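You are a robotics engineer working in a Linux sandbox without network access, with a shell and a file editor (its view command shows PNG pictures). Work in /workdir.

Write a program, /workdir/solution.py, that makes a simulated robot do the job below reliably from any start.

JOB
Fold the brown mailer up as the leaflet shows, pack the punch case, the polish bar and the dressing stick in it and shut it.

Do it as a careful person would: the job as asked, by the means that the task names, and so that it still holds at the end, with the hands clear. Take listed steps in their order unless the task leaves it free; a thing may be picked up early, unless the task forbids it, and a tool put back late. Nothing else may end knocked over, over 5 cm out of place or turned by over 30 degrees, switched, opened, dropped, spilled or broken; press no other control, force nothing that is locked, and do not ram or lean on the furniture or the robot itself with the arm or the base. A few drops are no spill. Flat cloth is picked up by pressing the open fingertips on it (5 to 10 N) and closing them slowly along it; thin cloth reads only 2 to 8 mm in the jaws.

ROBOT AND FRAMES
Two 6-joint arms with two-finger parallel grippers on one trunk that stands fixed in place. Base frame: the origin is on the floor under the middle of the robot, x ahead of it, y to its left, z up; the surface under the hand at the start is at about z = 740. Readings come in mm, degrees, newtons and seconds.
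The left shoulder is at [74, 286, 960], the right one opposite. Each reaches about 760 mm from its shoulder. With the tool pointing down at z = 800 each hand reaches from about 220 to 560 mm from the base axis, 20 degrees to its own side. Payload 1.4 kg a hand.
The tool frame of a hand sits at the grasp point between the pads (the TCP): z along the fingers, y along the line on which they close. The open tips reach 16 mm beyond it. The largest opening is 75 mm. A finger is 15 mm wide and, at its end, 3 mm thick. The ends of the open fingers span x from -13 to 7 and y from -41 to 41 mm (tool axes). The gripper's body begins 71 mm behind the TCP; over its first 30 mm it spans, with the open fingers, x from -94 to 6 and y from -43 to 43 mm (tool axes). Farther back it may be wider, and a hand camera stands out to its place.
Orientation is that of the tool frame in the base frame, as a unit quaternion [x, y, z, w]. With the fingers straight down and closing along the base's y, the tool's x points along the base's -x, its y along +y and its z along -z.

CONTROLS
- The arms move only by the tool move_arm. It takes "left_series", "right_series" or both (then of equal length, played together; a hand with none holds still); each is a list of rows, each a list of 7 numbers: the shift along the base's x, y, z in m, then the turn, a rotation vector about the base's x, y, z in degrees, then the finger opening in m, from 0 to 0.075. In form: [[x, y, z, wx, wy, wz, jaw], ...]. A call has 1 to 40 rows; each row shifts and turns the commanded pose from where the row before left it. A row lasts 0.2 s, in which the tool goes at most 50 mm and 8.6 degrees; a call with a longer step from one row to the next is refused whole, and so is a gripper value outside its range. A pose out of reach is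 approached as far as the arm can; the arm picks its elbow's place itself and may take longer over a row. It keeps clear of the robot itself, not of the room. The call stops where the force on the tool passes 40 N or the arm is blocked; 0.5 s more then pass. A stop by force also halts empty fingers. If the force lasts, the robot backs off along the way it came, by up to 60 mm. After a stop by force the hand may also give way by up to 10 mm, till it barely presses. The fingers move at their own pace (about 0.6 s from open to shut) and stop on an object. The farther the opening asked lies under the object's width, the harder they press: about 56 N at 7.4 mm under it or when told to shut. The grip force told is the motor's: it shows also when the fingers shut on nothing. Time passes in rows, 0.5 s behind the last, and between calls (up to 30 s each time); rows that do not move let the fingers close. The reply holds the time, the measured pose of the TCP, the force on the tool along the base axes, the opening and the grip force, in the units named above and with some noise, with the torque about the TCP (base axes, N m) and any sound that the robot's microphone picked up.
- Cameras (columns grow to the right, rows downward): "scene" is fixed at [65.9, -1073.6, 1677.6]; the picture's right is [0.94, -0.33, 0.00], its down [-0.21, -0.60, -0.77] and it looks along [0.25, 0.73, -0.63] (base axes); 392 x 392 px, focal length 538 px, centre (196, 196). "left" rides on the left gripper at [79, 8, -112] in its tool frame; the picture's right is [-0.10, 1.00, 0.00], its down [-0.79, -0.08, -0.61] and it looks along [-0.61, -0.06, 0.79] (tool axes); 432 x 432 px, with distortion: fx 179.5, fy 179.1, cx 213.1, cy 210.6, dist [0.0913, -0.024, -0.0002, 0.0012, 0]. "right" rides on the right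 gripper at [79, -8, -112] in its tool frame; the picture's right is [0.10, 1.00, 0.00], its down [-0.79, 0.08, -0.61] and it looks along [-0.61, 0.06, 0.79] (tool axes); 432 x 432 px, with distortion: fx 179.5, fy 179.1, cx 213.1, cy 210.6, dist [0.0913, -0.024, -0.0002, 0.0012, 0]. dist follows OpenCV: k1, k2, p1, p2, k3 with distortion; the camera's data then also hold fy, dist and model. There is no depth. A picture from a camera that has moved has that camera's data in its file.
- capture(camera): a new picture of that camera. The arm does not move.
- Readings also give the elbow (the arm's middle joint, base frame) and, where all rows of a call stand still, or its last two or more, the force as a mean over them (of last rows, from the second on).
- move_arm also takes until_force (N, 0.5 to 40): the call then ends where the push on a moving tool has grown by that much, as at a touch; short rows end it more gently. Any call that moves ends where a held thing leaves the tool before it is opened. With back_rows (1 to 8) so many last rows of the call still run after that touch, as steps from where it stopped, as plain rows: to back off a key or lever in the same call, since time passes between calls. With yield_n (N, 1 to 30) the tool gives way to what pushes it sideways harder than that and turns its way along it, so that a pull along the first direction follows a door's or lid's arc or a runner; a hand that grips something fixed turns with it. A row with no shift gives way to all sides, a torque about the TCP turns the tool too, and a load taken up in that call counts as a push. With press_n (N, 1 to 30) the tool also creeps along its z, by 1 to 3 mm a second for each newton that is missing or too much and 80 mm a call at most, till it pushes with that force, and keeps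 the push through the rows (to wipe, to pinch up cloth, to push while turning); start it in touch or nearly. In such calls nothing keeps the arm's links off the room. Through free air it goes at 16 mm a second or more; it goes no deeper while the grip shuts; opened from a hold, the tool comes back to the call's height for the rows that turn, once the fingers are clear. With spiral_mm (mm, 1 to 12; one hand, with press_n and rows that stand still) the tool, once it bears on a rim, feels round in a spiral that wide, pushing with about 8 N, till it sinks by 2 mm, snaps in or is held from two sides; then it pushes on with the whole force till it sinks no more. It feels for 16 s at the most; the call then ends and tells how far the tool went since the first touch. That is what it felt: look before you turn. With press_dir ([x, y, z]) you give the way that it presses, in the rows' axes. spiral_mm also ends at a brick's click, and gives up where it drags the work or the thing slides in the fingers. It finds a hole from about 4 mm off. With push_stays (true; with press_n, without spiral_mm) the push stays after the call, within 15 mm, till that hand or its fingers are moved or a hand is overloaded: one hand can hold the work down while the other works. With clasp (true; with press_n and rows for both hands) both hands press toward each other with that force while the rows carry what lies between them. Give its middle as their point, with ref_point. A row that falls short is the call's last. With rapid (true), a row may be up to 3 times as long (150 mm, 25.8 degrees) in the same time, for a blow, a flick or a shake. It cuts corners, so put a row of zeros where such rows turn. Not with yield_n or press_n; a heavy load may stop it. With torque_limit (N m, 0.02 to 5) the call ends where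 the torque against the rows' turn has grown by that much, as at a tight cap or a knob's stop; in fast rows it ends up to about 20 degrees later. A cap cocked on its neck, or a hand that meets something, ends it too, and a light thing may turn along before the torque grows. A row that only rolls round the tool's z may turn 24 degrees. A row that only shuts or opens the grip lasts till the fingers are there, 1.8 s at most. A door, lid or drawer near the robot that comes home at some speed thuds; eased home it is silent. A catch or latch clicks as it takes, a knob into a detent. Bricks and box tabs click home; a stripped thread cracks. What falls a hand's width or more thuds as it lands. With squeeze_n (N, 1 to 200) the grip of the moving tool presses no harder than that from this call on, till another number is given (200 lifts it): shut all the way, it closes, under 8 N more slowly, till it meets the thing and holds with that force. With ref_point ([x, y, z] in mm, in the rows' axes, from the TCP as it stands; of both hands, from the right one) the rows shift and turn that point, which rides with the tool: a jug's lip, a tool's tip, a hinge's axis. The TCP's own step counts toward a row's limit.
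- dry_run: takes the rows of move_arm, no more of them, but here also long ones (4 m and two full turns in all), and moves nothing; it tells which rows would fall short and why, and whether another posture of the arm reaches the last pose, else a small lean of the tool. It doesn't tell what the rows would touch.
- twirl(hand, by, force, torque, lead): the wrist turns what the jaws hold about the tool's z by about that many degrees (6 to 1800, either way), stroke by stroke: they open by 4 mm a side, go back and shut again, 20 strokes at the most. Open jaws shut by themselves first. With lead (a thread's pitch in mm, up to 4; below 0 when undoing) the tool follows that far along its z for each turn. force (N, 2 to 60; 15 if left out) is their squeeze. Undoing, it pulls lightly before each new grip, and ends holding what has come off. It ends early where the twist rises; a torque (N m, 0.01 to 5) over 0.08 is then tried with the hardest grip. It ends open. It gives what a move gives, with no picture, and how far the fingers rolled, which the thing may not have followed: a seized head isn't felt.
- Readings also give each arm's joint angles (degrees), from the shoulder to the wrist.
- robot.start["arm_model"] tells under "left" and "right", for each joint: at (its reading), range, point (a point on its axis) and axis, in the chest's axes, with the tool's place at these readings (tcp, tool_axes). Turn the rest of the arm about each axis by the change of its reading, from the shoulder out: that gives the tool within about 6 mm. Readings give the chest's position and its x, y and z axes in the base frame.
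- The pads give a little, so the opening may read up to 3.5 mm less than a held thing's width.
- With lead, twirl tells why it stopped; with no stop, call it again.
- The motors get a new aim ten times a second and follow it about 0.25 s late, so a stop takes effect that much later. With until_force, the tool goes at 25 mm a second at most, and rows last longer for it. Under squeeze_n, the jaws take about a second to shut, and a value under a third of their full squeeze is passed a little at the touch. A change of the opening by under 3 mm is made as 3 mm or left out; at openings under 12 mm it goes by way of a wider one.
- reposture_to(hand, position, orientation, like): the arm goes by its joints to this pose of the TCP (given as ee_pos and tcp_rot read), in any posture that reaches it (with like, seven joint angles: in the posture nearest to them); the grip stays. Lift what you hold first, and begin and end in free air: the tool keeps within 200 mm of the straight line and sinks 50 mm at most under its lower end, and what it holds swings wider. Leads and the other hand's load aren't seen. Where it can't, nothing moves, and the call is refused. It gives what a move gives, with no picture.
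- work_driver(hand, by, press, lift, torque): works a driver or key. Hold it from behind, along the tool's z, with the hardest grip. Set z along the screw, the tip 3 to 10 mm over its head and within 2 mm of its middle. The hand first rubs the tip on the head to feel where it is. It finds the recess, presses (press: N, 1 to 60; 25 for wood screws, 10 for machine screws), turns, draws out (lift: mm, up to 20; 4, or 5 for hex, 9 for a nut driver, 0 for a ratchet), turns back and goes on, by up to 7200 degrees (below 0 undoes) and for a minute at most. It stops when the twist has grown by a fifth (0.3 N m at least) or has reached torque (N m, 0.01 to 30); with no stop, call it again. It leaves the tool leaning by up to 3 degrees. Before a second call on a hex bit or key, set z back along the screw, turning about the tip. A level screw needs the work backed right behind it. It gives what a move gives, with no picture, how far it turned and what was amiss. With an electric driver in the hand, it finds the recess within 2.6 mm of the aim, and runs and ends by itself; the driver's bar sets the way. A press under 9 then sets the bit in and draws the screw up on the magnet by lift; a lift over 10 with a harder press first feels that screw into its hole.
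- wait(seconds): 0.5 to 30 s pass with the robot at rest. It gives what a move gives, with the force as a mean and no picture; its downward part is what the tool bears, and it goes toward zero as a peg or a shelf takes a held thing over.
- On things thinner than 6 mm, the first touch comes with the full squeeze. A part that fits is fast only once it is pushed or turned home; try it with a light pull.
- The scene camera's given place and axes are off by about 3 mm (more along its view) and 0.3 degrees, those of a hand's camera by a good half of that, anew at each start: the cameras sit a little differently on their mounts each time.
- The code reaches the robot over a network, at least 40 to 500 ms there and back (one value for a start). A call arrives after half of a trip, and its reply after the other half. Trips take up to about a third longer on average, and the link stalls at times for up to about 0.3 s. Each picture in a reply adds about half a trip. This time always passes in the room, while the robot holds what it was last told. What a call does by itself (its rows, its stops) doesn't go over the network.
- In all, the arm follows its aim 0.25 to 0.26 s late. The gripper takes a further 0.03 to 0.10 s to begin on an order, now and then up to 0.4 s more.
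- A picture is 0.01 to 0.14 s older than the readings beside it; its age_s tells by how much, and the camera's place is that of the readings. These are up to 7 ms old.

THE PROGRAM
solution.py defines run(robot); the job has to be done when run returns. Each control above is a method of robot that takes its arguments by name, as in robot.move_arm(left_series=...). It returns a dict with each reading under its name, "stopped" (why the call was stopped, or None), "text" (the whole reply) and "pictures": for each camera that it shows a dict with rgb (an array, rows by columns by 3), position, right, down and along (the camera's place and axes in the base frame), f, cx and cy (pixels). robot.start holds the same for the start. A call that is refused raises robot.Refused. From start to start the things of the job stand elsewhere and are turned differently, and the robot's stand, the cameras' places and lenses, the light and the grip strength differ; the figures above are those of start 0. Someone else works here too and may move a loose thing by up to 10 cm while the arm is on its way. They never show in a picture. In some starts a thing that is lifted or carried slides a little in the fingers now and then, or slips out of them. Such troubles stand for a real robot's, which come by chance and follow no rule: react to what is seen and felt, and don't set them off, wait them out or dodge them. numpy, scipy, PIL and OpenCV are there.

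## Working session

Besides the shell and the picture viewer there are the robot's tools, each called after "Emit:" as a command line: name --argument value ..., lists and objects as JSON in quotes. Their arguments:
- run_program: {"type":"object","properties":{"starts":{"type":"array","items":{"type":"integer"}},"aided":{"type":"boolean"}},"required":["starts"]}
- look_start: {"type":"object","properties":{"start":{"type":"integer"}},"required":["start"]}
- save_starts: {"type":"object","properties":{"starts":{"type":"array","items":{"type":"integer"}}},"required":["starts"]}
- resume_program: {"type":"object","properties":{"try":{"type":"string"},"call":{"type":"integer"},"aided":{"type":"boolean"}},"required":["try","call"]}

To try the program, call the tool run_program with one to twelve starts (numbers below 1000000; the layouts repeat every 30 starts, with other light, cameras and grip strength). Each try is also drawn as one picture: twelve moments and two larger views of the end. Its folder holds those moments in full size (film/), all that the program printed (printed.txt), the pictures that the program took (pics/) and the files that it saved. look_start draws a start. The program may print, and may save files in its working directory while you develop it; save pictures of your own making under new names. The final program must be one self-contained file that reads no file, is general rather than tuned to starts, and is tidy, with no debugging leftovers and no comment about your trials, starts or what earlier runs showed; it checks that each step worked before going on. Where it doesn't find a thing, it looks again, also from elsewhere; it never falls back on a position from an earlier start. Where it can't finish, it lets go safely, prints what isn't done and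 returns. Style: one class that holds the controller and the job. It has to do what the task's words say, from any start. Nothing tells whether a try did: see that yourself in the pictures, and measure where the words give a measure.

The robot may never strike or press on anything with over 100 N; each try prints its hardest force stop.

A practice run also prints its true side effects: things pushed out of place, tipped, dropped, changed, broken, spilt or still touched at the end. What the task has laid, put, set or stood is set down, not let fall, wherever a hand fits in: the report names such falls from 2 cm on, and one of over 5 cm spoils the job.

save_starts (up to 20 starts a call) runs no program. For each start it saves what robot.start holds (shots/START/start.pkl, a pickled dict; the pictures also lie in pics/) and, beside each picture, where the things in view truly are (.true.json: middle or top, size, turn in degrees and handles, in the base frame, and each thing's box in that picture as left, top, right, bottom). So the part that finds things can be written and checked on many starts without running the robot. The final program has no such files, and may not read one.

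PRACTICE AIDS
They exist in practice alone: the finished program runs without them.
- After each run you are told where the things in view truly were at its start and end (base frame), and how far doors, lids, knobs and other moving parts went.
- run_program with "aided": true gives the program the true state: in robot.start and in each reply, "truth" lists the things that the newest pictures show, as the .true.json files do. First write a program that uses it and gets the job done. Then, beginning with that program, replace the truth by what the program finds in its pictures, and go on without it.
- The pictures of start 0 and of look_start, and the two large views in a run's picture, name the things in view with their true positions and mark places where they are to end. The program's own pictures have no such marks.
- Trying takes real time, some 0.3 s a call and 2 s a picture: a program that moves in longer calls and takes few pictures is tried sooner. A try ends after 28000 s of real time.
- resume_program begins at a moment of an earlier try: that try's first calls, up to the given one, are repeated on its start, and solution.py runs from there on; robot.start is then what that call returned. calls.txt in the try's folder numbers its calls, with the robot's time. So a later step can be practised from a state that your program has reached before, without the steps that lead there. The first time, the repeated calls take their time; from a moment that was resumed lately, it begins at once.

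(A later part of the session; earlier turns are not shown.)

View /workdir/v/a.png

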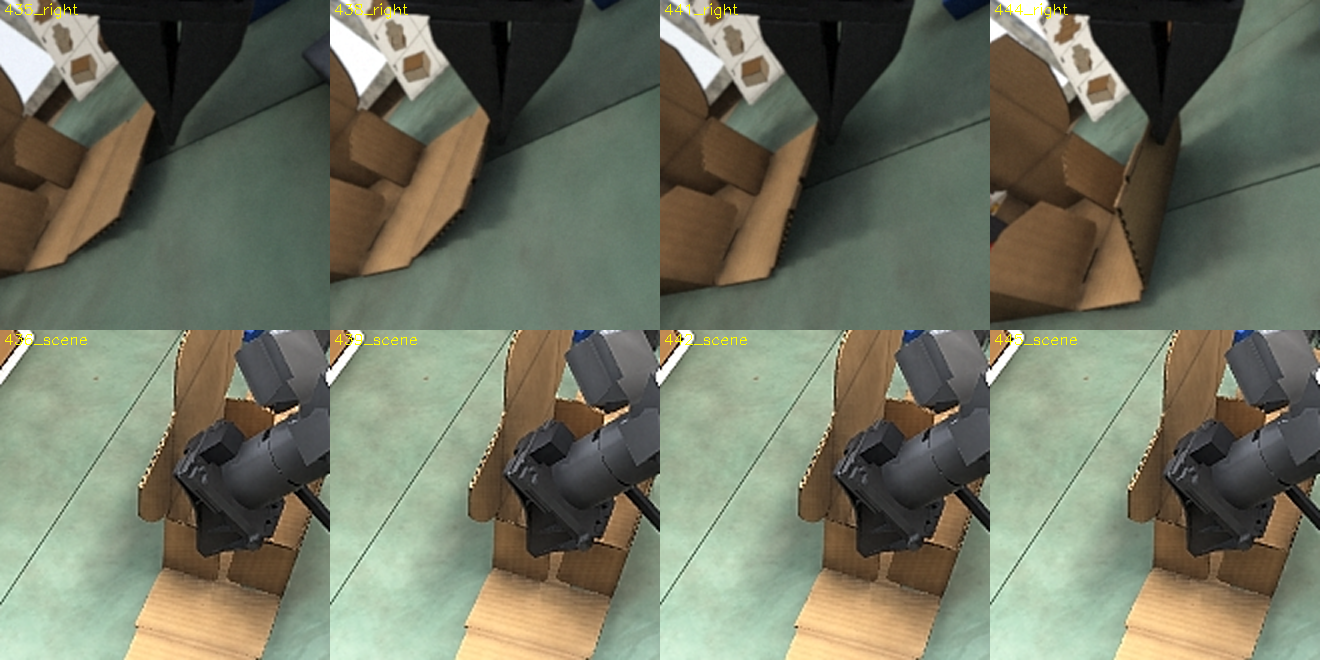

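```bash
cd /workdir && wc -l src/*.py && cat src/a_head.py
```

```text
  308 src/a_head.py
  290 src/b_pics.py
  126 src/c_arm.py
   82 src/d_eye.py
  458 src/e_fold.py
  118 src/f_pack.py
   98 src/g_job.py
 1480 total
"""Folds the brown mailer as its leaflet shows, packs three things in it and shuts it.

Lengths are in mm, angles in degrees, forces in N and moments in N m.  A side is +1 (left) or -1
(right) and names a hand as well as a half of the mailer.  The mailer frame lies on the table under
the middle of the mailer's bottom, with x toward the lid and y to the left.
"""
import re
from collections import Counter, namedtuple
from itertools import permutations

import cv2
import numpy as np
from scipy.linalg import block_diag
from scipy.optimize import least_squares
from scipy.spatial.transform import Rotation

SIDES = (1, -1)
HAND = {1: "left", -1: "right"}
TABLE = 740.0
UP = np.array([0.0, 0.0, 1.0])
ZERO = np.zeros(3)
EYE = np.eye(3)
CELL = 5.0                       # the floor map, of where the table is free, has cells of this size
CELLS = np.stack(np.meshgrid(np.arange(80, 900, CELL), np.arange(-600, 601, CELL), [TABLE], indexing="ij"), -1)[:, :, 0]


def rot(vector):
    return cv2.Rodrigues(np.radians(np.asarray(vector, float)))[0]


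def rot_vector(matrix):
    return Rotation.from_matrix(matrix).as_rotvec(degrees=True)


def rx(angle):
    return rot((angle, 0, 0))


def ry(angle):
    return rot((0, angle, 0))


def rz(angle):
    return rot((0, 0, angle))


def sin(angle):
    return np.sin(np.radians(angle))


def cos(angle):
    return np.cos(np.radians(angle))


def bearing(x, y):
    return np.degrees(np.arctan2(y, x))


def norm(vectors):
    return np.linalg.norm(vectors, axis=-1)


def unit(vectors):
    return vectors / (norm(vectors)[..., None] + 1e-9)


def sweep(start, end, step):
    """Evenly spaced values after start, up to and including end."""
    return np.linspace(start, end, int(np.ceil(abs(end - start) / step + 1e-6)) + 1)[1:]


# ---------------------------------------------------------------------------------------- the arms

DOWN = np.diag([-1.0, 1.0, -1.0])
TIP = (-1, 0, 16)                # middle of the shut fingertips, in tool axes
CORNER = (7, 0, 16)              # their corner on the camera's side
ON_PACK = (-15, 0, 16)           # where the middle of a held pack is
UPPER_ARM, FOREARM, ELBOW_KINK, WRIST = 264.0, 252.24, 13.76, 74.0
JOINT_LOW = np.array([-148, -88, 20, -88, 2, -118])
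JOINT_HIGH = np.array([173, 118, 175, 88, 178, 118])
STIFFNESS = np.radians([80, 80, 80, 10, 10, 10])             # N m for each degree
STICTION = np.array([0.20, 0.40, 0.28, 0.26, 0.26, 0.22])    # what a joint trails by
FLEX = np.array([0, 0.04, 0.04, 0.28, 0.6, 0.1])             # degrees for each N m, beyond what the motor reads
HANG = np.array([0, 0.08, 0.03, 0.14, 0.06, 0.25])           # the play that weight takes up
BACKLASH = np.array([0.11, 0.04, 0.05, 0.05, 0.01, 0.04])    # the play that motion takes up
WEIGHTS = np.array([11.3, 6.2, 7.0, 6.9])                    # at the elbow, the wrist's two joints and the hand
# Likely size of an arm's errors: joint zeros, shift and turn of its foot, shift and turn of its camera.
ARM_ERROR = np.array([0.5, 1, 1, 2, 2, 2] + [6] * 3 + [0.5] * 3 + [2] * 3 + [0.2] * 3)

# Poses from which the hands picture the flat blank: fingertip x, y, z, lean back, lean out, turn.
SURVEY = [(370, 190, 930, 8, 35, 0), (300, 80, 900, -10, 70, 30), (340, 240, 810, -10, 40, 70),
          (400, 200, 820, -10, -10, 30), (300, 160, 940, 10, -10, 10), (400, 100, 820, 40, 10, 30),
          (380, 100, 820, 40, 40, -90), (340, 160, 900, 20, 0, -120), (400, 390, 950, 0, 0, -90),
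          (380, 120, 820, 10, 60, -110), (320, 160, 860, 30, 70, -30), (400, 280, 860, 40, 70, 30),
          (420, 160, 820, -10, 10, -50)]
SEARCH = [(400, 390, 950, 0, 0, -90), (370, 260, 950, 15, 10, -90), (370, 300, 930, 30, 0, 0), (300, 300, 930, -10, 0, 0)]

# Where a hand is to be.  jaw None keeps the opening; load is the force and moment it is to exert.
Pose = namedtuple("Pose", "tcp axes jaw load", defaults=(None, np.zeros(6)))
# A hand's picture, with the links' angles and the camera's given place and axes in the tool frame.
Shot = namedtuple("Shot", "side q picture mount mount_axes")


def arm_foot(side):
    return np.array([60.0, 300.0 * side, 960.0])


def arm_chain(side, q):
    """A point on each joint's axis, the axes, and the tool's place and axes at these joint angles."""
    swing = rz(-side * q[0])
    shoulder = arm_foot(side) + swing @ (20, 0, 0)
    elbow = shoulder + swing @ ry(q[1]) @ UP * UPPER_ARM
    pitch = elbow + swing @ ry(q[1] + q[2] - ELBOW_KINK) @ UP * FOREARM
    pitched = swing @ ry(q[1] + q[2] + q[3] - 180)
    wrist = pitch - pitched[:, 2] * WRIST
    tilted = pitched @ rx(side * (q[4] - 90))
    tool = tilted @ rz(side * q[5]) @ DOWN
    points = np.array([arm_foot(side), shoulder, elbow, pitch, wrist, wrist])
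    axes = np.array([-side * UP, *[swing[:, 1]] * 3, side * pitched[:, 0], side * tilted[:, 2]])
    return points, axes, wrist + tool @ (44, 0, 166.3), tool


def tool_at(side, q):
    return arm_chain(side, q)[2:]


def joints_for(side, tcp, axes):
    """Joint angles for a tool pose; beyond the arm's reach, those of the stretched arm."""
    wrist = tcp - axes @ (44, 0, 166.3) - arm_foot(side)
    swing = bearing(*wrist[:2])
    pitch, tilt, roll = Rotation.from_matrix(rz(-swing) @ axes @ DOWN).as_euler("YXZ", degrees=True)
    out, high = norm(wrist[:2]) - 20 + WRIST * sin(pitch), wrist[2] + WRIST * cos(pitch)
    bend = (out ** 2 + high ** 2 - UPPER_ARM ** 2 - FOREARM ** 2) / (2 * UPPER_ARM * FOREARM)
    bend = np.degrees(np.arccos(np.clip(bend, -1, 1)))
    shoulder = bearing(high, out) - bearing(UPPER_ARM + FOREARM * cos(bend), FOREARM * sin(bend))
    elbow = bend + ELBOW_KINK
    return np.array([-side * swing, shoulder, elbow, pitch + 180 - shoulder - elbow,
                     90 + side * tilt, side * roll])


def joint_room(side, pose):
    """How far the nearest joint is from its end at this pose."""
    q = joints_for(side, pose.tcp, pose.axes)
    return min((q - JOINT_LOW).min(), (JOINT_HIGH - q).min())


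def sag(side, q):
    """How far the links hang beyond what the motors read."""
    points, axes, tcp, tool = arm_chain(side, q)
    loads = np.vstack([points[2:5], tcp + tool @ (-40, 0, -90)])
    levers = np.array([WEIGHTS[first:] @ (loads[first:] - point) for first, point in zip((0, 0, 1, 2, 3, 3), points)])
    torque = (levers[:, 0] * axes[:, 1] - levers[:, 1] * axes[:, 0]) / 1000
    return FLEX * torque + HANG * np.tanh(torque / 0.1)


def true_tool(side, q, error):
    """Where the tool really is when the links stand at q."""
    tcp, axes = tool_at(side, q + error[:6])
    turn = rot(error[9:12])
    return arm_foot(side) + turn @ (tcp - arm_foot(side)) + error[6:9], turn @ axes


def true_camera(shot, error):
    """Where a hand's camera really was for a shot, and its axes."""
    tcp, axes = true_tool(shot.side, shot.q, error)
    return tcp + axes @ (shot.mount + error[12:15]), axes @ rot(error[15:]) @ shot.mount_axes


def hand_pose(point, turn=EYE, jaw=None, spot=TIP, force=ZERO, moment=ZERO):
    """The hand, turned from straight down, with its spot (tool axes) at point and exerting force there."""
    axes = turn @ DOWN
    lever = axes @ spot
    return Pose(np.asarray(point) - lever, axes, jaw, np.r_[force, moment + np.cross(lever, force) / 1000])


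def posture(side, x, y, z, back, out, yaw, jaw=0):
    """A pose told for the left hand and mirrored for the right."""
    return hand_pose((x, y * side, z), ry(-back) @ rx(-side * out) @ rz(side * yaw), jaw)


def drawn_back(pose, distance):
    return Pose(pose.tcp - distance * pose.axes[:, 2], pose.axes, pose.jaw)


def lifted(pose, height):
    return Pose(pose.tcp + height * UP, pose.axes, pose.jaw)


# -------------------------------------------------------------------------------------- the mailer

HALF = 1.5                       # half the card's thickness
Panel = namedtuple("Panel", "parent hinge axis outline")


def draw_blank():
    """The panels of the flat blank, parents first.  A positive angle folds a panel up."""
    def whole(left):
        return left + [(x, -y) for x, y in left[::-1]]

    panels = {
        "base": (None, (0, 0), (0, 0), whole([(-59, 98), (59, 98)])),
        "front": ("base", (-59, 0), (0, 1),
                  whole([(-121.5, 0.5), (-124.4, 7.1), (-131.5, 10), (-131.5, 95), (-59, 95)])),
        "back": ("base", (59, 0), (0, -1), whole([(59, 95), (131.7, 95)])),
        "lid": ("back", (131.7, 0), (0, -1), whole([(131.7, 87.3), (246.7, 87.3)])),
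        "tuck": ("lid", (246.7, 0), (0, -1), whole([(246.7, 85), (290, 83), (305, 78), (311, 70), (313, 60)])),
    }
    ear = [(130, 95), (127.5, 125), (113.5, 150.3), (65, 150.3), (61.5, 146.5), (61.5, 95)]
    wing = [(133.5, 87.3), (135.5, 100), (140, 110), (147, 120), (157, 131), (170, 143), (181, 152),
            (216, 152), (238, 87.3)]
    inner = [(56, 178.2), (54.3, 249.3), (41, 249.3), (41, 253), (21, 253), (21, 249.3)]
    halves = {
        "front ear": ("front", 95, [(-x, y) for x, y in ear]),
        "back ear": ("back", 95, ear),
        "wing": ("lid", 87.3, wing),
        "outer": ("base", 98, [(-59.7, 98), (-59.7, 171.3), (59.7, 171.3), (59.7, 98)]),
        "top": ("outer", 171.3, [(-57, 171.3), (-57, 178.2), (57, 178.2), (57, 171.3)]),
        "inner": ("top", 178.2, inner + [(-x, y) for x, y in inner[::-1]]),
    }
    for side in SIDES:
        for name, (parent, hinge, outline) in halves.items():
            panels[name, side] = ((parent, side) if parent in halves else parent, (0, side * hinge), (side, 0),
                                  [(x, side * y) for x, y in outline])
    return {name: Panel(parent, np.array([*hinge, HALF]), np.array([*axis, 0.0]), np.array(outline, float))
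            for name, (parent, hinge, axis, outline) in panels.items()}


PANELS = draw_blank()
CREASES = list(PANELS)[1:]
FLAT = dict.fromkeys(CREASES, 0.0)
# The packs in the order of the task, with their length, width and height.
PACKS = {"punch case": (125, 42, 17), "polish bar": (110, 36, 17), "dressing stick": (100, 25, 17)}
# How the hand leans back, leans out and turns while it pushes an ear in, by the ear's angle.
EAR_LEANS = {"back": [(-20, 0, 35, 30), (45, 5, 35, 35), (90, 22, 32, 52), (130, 30, 30, 65), (155, 32, 30, 70)],
             "front": [(-20, 10, 25, 55), (45, 10, 22, 58), (90, 8, 20, 65), (155, 2, 22, 70)]}
WALL_UP, EAR_IN, WING_IN, LID_SHUT = 62, 68, 78, 80          # angles from which a fold counts as made


def wall_moment(angle):
    return 0.0052 * (0.4 * angle + 8)


def lid_moment(angle):
    return np.interp(angle, (0, 13, 60, 90), (0, 0.16, 0.19, 0.25))


def tuck_moment(angle):
    """What it takes to bend the tuck flap on from where its first bend left it."""
    return np.interp(angle, (40, 79, 114), (0, 0.22, 0.26))


def mailer_frame(place):
    return rz(place[2]), np.array([place[0], place[1], TABLE])


def panel_frames(place, angles):
    """For each panel the turn and shift that take its points of the flat blank to the base frame."""
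    frames = {"base": mailer_frame(place)}
    for name in CREASES:
        panel = PANELS[name]
        turn, shift = frames[panel.parent]
        fold = rot(panel.axis * angles[name])
        frames[name] = turn @ fold, turn @ (panel.hinge - fold @ panel.hinge) + shift
    return frames


def lineage(name):
    """The creases that move a panel."""
    return [] if name == "base" else [name] + lineage(PANELS[name].parent)


def rim_samples(outline, step):
    """Points along a polygon and the outward normals there."""
    winding = np.sign(cv2.contourArea(outline.astype(np.float32), True))
    points, normals = [], []
    for a, b in zip(outline, np.roll(outline, -1, 0)):
        count = round(norm(b - a) / step)
        points += [[*(a + (b - a) * (i + 0.5) / count), HALF] for i in range(count)]
        normals += [winding * unit(np.array([b[1] - a[1], a[0] - b[0], 0]))] * count
    return np.array(points), np.array(normals)


def stencil(outline):
    """The polygon as a mask with cells of 1 mm, and the place of the first cell."""
    corner = np.floor(outline.min(0)) - 2
    mask = np.zeros(np.ceil(outline.max(0) - corner + 3).astype(int)[::-1], np.uint8)
    return cv2.fillPoly(mask, [np.round(16 * (outline - corner)).astype(np.int32)], 1, shift=4), corner


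RIMS = {name: rim_samples(panel.outline, 6) for name, panel in PANELS.items()}
STENCILS = {name: stencil(panel.outline) for name, panel in PANELS.items()}
RIM_PANEL = np.concatenate([[i] * len(RIMS[name][0]) for i, name in enumerate(PANELS)])
MOVED_BY = np.array([[crease in lineage(name) for crease in CREASES] for name in PANELS])


def first_hit(eye, points, frames):
    """The panel (-1: none) that the ray from eye through each point meets first, and how far along."""
    hit, reach = np.full(len(points), -1), np.full(len(points), np.inf)
    for i, (name, (turn, shift)) in enumerate(frames.items()):
        start, ray = (eye - shift) @ turn, (points - eye) @ turn
        along = (HALF - start[2]) / (ray[:, 2] + 1e-9)
        mask, corner = STENCILS[name]
        cell = np.clip(start[:2] + along[:, None] * ray[:, :2] - corner + 0.5, 0, np.array(mask.shape[::-1]) - 1)
        nearer = (mask[cell[:, 1].astype(int), cell[:, 0].astype(int)] > 0) & (along > 0) & (along < reach)
        hit[nearer], reach[nearer] = i, along[nearer]
    return hit, reach
```

```bash
cd /workdir && cat src/c_arm.py src/d_eye.py
```

```text
class Packer:
    """Drives the two arms, keeps track of the mailer and the packs, and does the job."""

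    def __init__(self, robot):
        self.robot, self.reading = robot, robot.start
        self.error = {side: np.zeros(len(ARM_ERROR)) for side in SIDES}
        self.aim, self.sent, self.trend, self.trim = {}, {}, {}, {}
        for side in SIDES:
            self.take_over(side)
        self.clicks, self.busy = 0, 1
        self.place, self.angles = np.array([340.0, 0.0, 0.0]), dict(FLAT)
        self.packs, self.packed, self.clicked, self.locked = {}, [], [], []
        self.lead, self.stations, self.floor = -1, {}, None
        self.tries = Counter()

    # ---------------------------------------------------------------------------------- controller

    def read_tool(self, side):
        return (np.array(self.reading[HAND[side] + "_ee_pos"]),
                Rotation.from_quat(self.reading[HAND[side] + "_tcp_rot"]).as_matrix())

    def opening(self, side):
        return self.reading[HAND[side] + "_gripper_width"]

    def joints(self, side):
        return joints_for(side, *self.read_tool(side)) - BACKLASH * self.trend[side]

    def links(self, side):
        return self.joints(side) + sag(side, self.joints(side))

    def pose(self, side):
        return Pose(*true_tool(side, self.links(side), self.error[side]))

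    def joints_to(self, side, pose):
        """What the joints read when the hand is truly at this pose."""
        error, foot = self.error[side], arm_foot(side)
        back = rot(-error[9:12])
        q = joints_for(side, foot + back @ (pose.tcp - error[6:9] - foot), back @ pose.axes) - error[:6]
        return q - sag(side, q)

    def take_over(self, side):
        """Goes on from where the hand is measured to be, as the robot does after a stop."""
        jaw = self.aim[side].jaw if side in self.aim else self.opening(side)
        self.trend[side], self.trim[side] = np.zeros(6), np.zeros(6)
        self.aim[side], self.sent[side] = self.pose(side)._replace(jaw=jaw), self.read_tool(side)

    def row_to(self, side, pose):
        """The next row.  It leads the soft joints by what friction and the load hold them back."""
        q = self.joints_to(side, pose)
        self.trend[side] = np.clip(self.trend[side] + 10 * (q - self.joints_to(side, self.aim[side])), -1, 1)
        points, axes, tcp, _ = arm_chain(side, q)
        torque = np.cross(axes, (tcp - points) / 1000) @ pose.load[:3] + axes @ pose.load[3:]
        lead = STICTION * self.trend[side] + self.trim[side] + torque / STIFFNESS
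        tcp, axes = tool_at(side, np.clip(q + lead, JOINT_LOW, JOINT_HIGH))
        shift, turn = tcp - self.sent[side][0], rot_vector(axes @ self.sent[side][1].T)
        self.aim[side], self.sent[side] = pose, (tcp, axes)
        return np.r_[shift / 1000, turn, np.clip(pose.jaw, 0, 75) / 1000]

    def play(self, steps, squeeze=None):
        """Runs each hand through its poses, one to a row.  Raises when the arm meets something hard."""
        options = {} if squeeze is None else {"squeeze_n": squeeze}
        done, count = 0, max(map(len, steps.values()))
        while done < count:
            series, marks = {side: [] for side in steps}, []
            while done < count and len(marks) < 32:
                rows = {side: self.row_to(side, poses[min(done, len(poses) - 1)]) for side, poses in steps.items()}
                parts = 1 + int(max(max(norm(row[:3]) / 0.048, norm(row[3:6]) / 8.4) for row in rows.values()))
                done += 1
                marks += [done] * parts
                for side, row in rows.items():
                    series[side] += [[*(row[:6] / parts), row[6]]] * parts
            self.reading = self.robot.move_arm(
                **{HAND[side] + "_series": rows for side, rows in series.items()}, **options)
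            text, stopped = self.reading["text"], self.reading["stopped"]
            self.clicks += "click" in text
            if stopped or "out of reach" in text:
                for side in SIDES:
                    if side in steps or f"({HAND[side]} hand)" in text:
                        self.take_over(side)
                row = re.search(r"stopped in row (\d+).*left the tool", text)
                if stopped and not row:
                    raise RuntimeError(f"the arm was stopped: {stopped}")
                if row:
                    done = marks[min(int(row[1]), len(marks)) - 1]

    def move(self, side, *path, other=(), speed=35, rows=None, hold=0, squeeze=None):
        """Moves a hand (and the other one with it) in straight lines, at speed mm a row or in rows rows each."""
        steps, self.busy = {}, side
        for hand, poses in ((side, path), (-side, other)):
            start = self.aim[hand]
            for end in poses:
                shift, turn = end.tcp - start.tcp, rot_vector(end.axes @ start.axes.T)
                load, jaw = end.load - start.load, start.jaw if end.jaw is None else end.jaw
                count = rows or int(np.ceil(max(1, norm(shift) / speed, norm(turn) / 7 + norm(load[:3]) / 5)))
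                steps.setdefault(hand, []).extend(
                    Pose(start.tcp + u * shift, rot(u * turn) @ start.axes, jaw, start.load + u * load)
                    for u in np.linspace(0, 1, count + 1)[1:])
                start = steps[hand][-1]
        self.play({hand: poses + poses[-1:] * hold for hand, poses in steps.items()}, squeeze)

    def travel(self, side, *path, other=(), hold=0):
        """Moves through free air, joint by joint."""
        steps = {}
        for hand, poses in ((side, path), (-side, other)):
            start = self.aim[hand]
            for end in poses:
                self.trim[hand] = np.zeros(6)
                q0, q1 = joints_for(hand, *start[:2]), joints_for(hand, *end[:2])
                count = 1 + int(max(abs(q1 - q0).max() / 7, norm(end.tcp - start.tcp) / 35))
                jaw = start.jaw if end.jaw is None else end.jaw
                steps.setdefault(hand, []).extend(
                    Pose(*tool_at(hand, q), jaw) for q in np.linspace(q0, q1, count + 1)[1:])
                start = steps[hand][-1]
        self.play({hand: poses + poses[-1:] * hold for hand, poses in steps.items()})

    def settle(self, side):
        """Corrects, in free air, what the hand is off its aim, coming up to it anew each time."""
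        aim = self.aim[side]
        for _ in range(3):
            if norm(self.pose(side).tcp - aim.tcp) > 1.5:
                self.trim[side] += 0.7 * (self.joints_to(side, aim) - self.joints(side))
                self.move(side, *[drawn_back(aim, distance) for distance in (6, 6, 3, 0)], rows=1, hold=1)

    def grip(self, side, jaw, squeeze=200, hold=3):
        self.move(side, self.aim[side]._replace(jaw=jaw), hold=hold, squeeze=squeeze)

    # -------------------------------------------------------------------------------------- seeing

    def shoot(self, side):
        picture = self.robot.capture(camera=HAND[side])["pictures"][HAND[side]]
        tcp, axes = self.read_tool(side)
        return Shot(side, self.links(side), picture, axes.T @ (picture["position"] - tcp),
                    axes.T @ np.column_stack([picture["right"], picture["down"], picture["along"]]))

    def view(self, shot):
        return make_view(shot.picture, *true_camera(shot, self.error[shot.side]))

    def lookout(self, side):
        """Where a hand waits, with the mailer in its camera's view."""
        return posture(side, *SURVEY[0], 75)

    def withdraw(self):
        """Both hands to their lookouts.  One that ends far off was commanded elsewhere than was thought."""
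        self.travel(1, self.lookout(1), other=[self.lookout(-1)], hold=1)
        for side in SIDES:
            if norm(self.read_tool(side)[0] - self.sent[side][0]) > 14:
                self.sent[side] = tool_at(side, self.joints(side) + STICTION * self.trend[side])
                self.travel(side, self.lookout(side), hold=1)

    def survey(self):
        shots = []
        for spec in SURVEY:
            self.travel(1, posture(1, *spec, 75), other=[posture(-1, *spec, 75)], hold=2)
            shots += [self.shoot(side) for side in SIDES]
        self.withdraw()
        return shots

    def calibrate(self, shots):
        """Finds the flat blank and the arms' errors.  Tells whether the pictures agree on them."""
        self.place = max((search_place([self.view(shot)], (340, 0, 0), FLAT, 200, 50) for shot in shots[:2]),
                         key=lambda found: found[1])[0]
        for reach in (60, 0):
            sightings = []
            for shot in shots:
                view = self.view(shot)
                taken = search_place([view], self.place, FLAT, reach, 12)[0] if reach else self.place
                view, information, agreeing = fit_camera(view, taken)
                if agreeing > 40:
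                    sightings.append((shot, view, information, taken))
            if len(sightings) < len(shots) / 2:
                return False
            self.error, self.place, misses = fit_arms(sightings, self.error, self.place)
        return np.sum(misses < 6) > 0.7 * len(shots)

    def look(self):
        """Brings the mailer's place and crease angles up to date."""
        views = [self.view(self.shoot(side)) for side in SIDES]
        self.place, self.angles = fit_mailer(views, self.place, self.angles, dict.fromkeys(CREASES, 5))

    def side_of(self, name):
        return 1 if self.packs[name][1] > self.place[1] else -1

    def leaning_toward(self, side, point):
        """How the hand is turned to work at a point of the table: along the arm, and away from the mailer."""
        out = point - arm_foot(side)[:2]
        aside = np.interp(side * (point[1] - self.place[1]), (180, 280), (35, 0)) * bool(self.locked)
        return rz(bearing(*out)) @ ry(-np.interp(norm(out), (170, 300, 500, 625), (-20, 0, 15, 42))) @ rx(-side * aside)

    def look_for(self, name):
        """Finds a pack from above its last known place, or else from farther off."""
        side = self.side_of(name)
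        point = self.packs[name][:2] + 35 * unit(self.packs[name][:2] - arm_foot(side)[:2])
        poses = [(side, drawn_back(hand_pose((*point, TABLE), self.leaning_toward(side, point), 75), 130))]
        poses += [(hand, posture(hand, *spec, 75)) for hand in (side, -side) for spec in SEARCH]
        for hand, pose in poses:
            self.travel(hand, pose, other=[self.lookout(-hand)], hold=2)
            score, place = find_pack(self.view(self.shoot(hand)), name, self.floor)
            if score > 0.7:
                self.packs[name] = np.array(place)
                return
        raise RuntimeError(f"the {name} is not to be seen")

    def sees_inside(self, side, name, level):
        """Whether this pack's colour shows inside the box."""
        view, (turn, origin) = self.view(self.shoot(side)), mailer_frame(self.place)
        grid = np.stack(np.meshgrid(np.arange(-54, 55, 3), np.arange(-84, 85, 3), [level + PACKS[name][2]]), -1)
        return 9 * sample(paint(view, name), project(view, grid[:, :, 0] @ turn.T + origin)).sum() > 300
```

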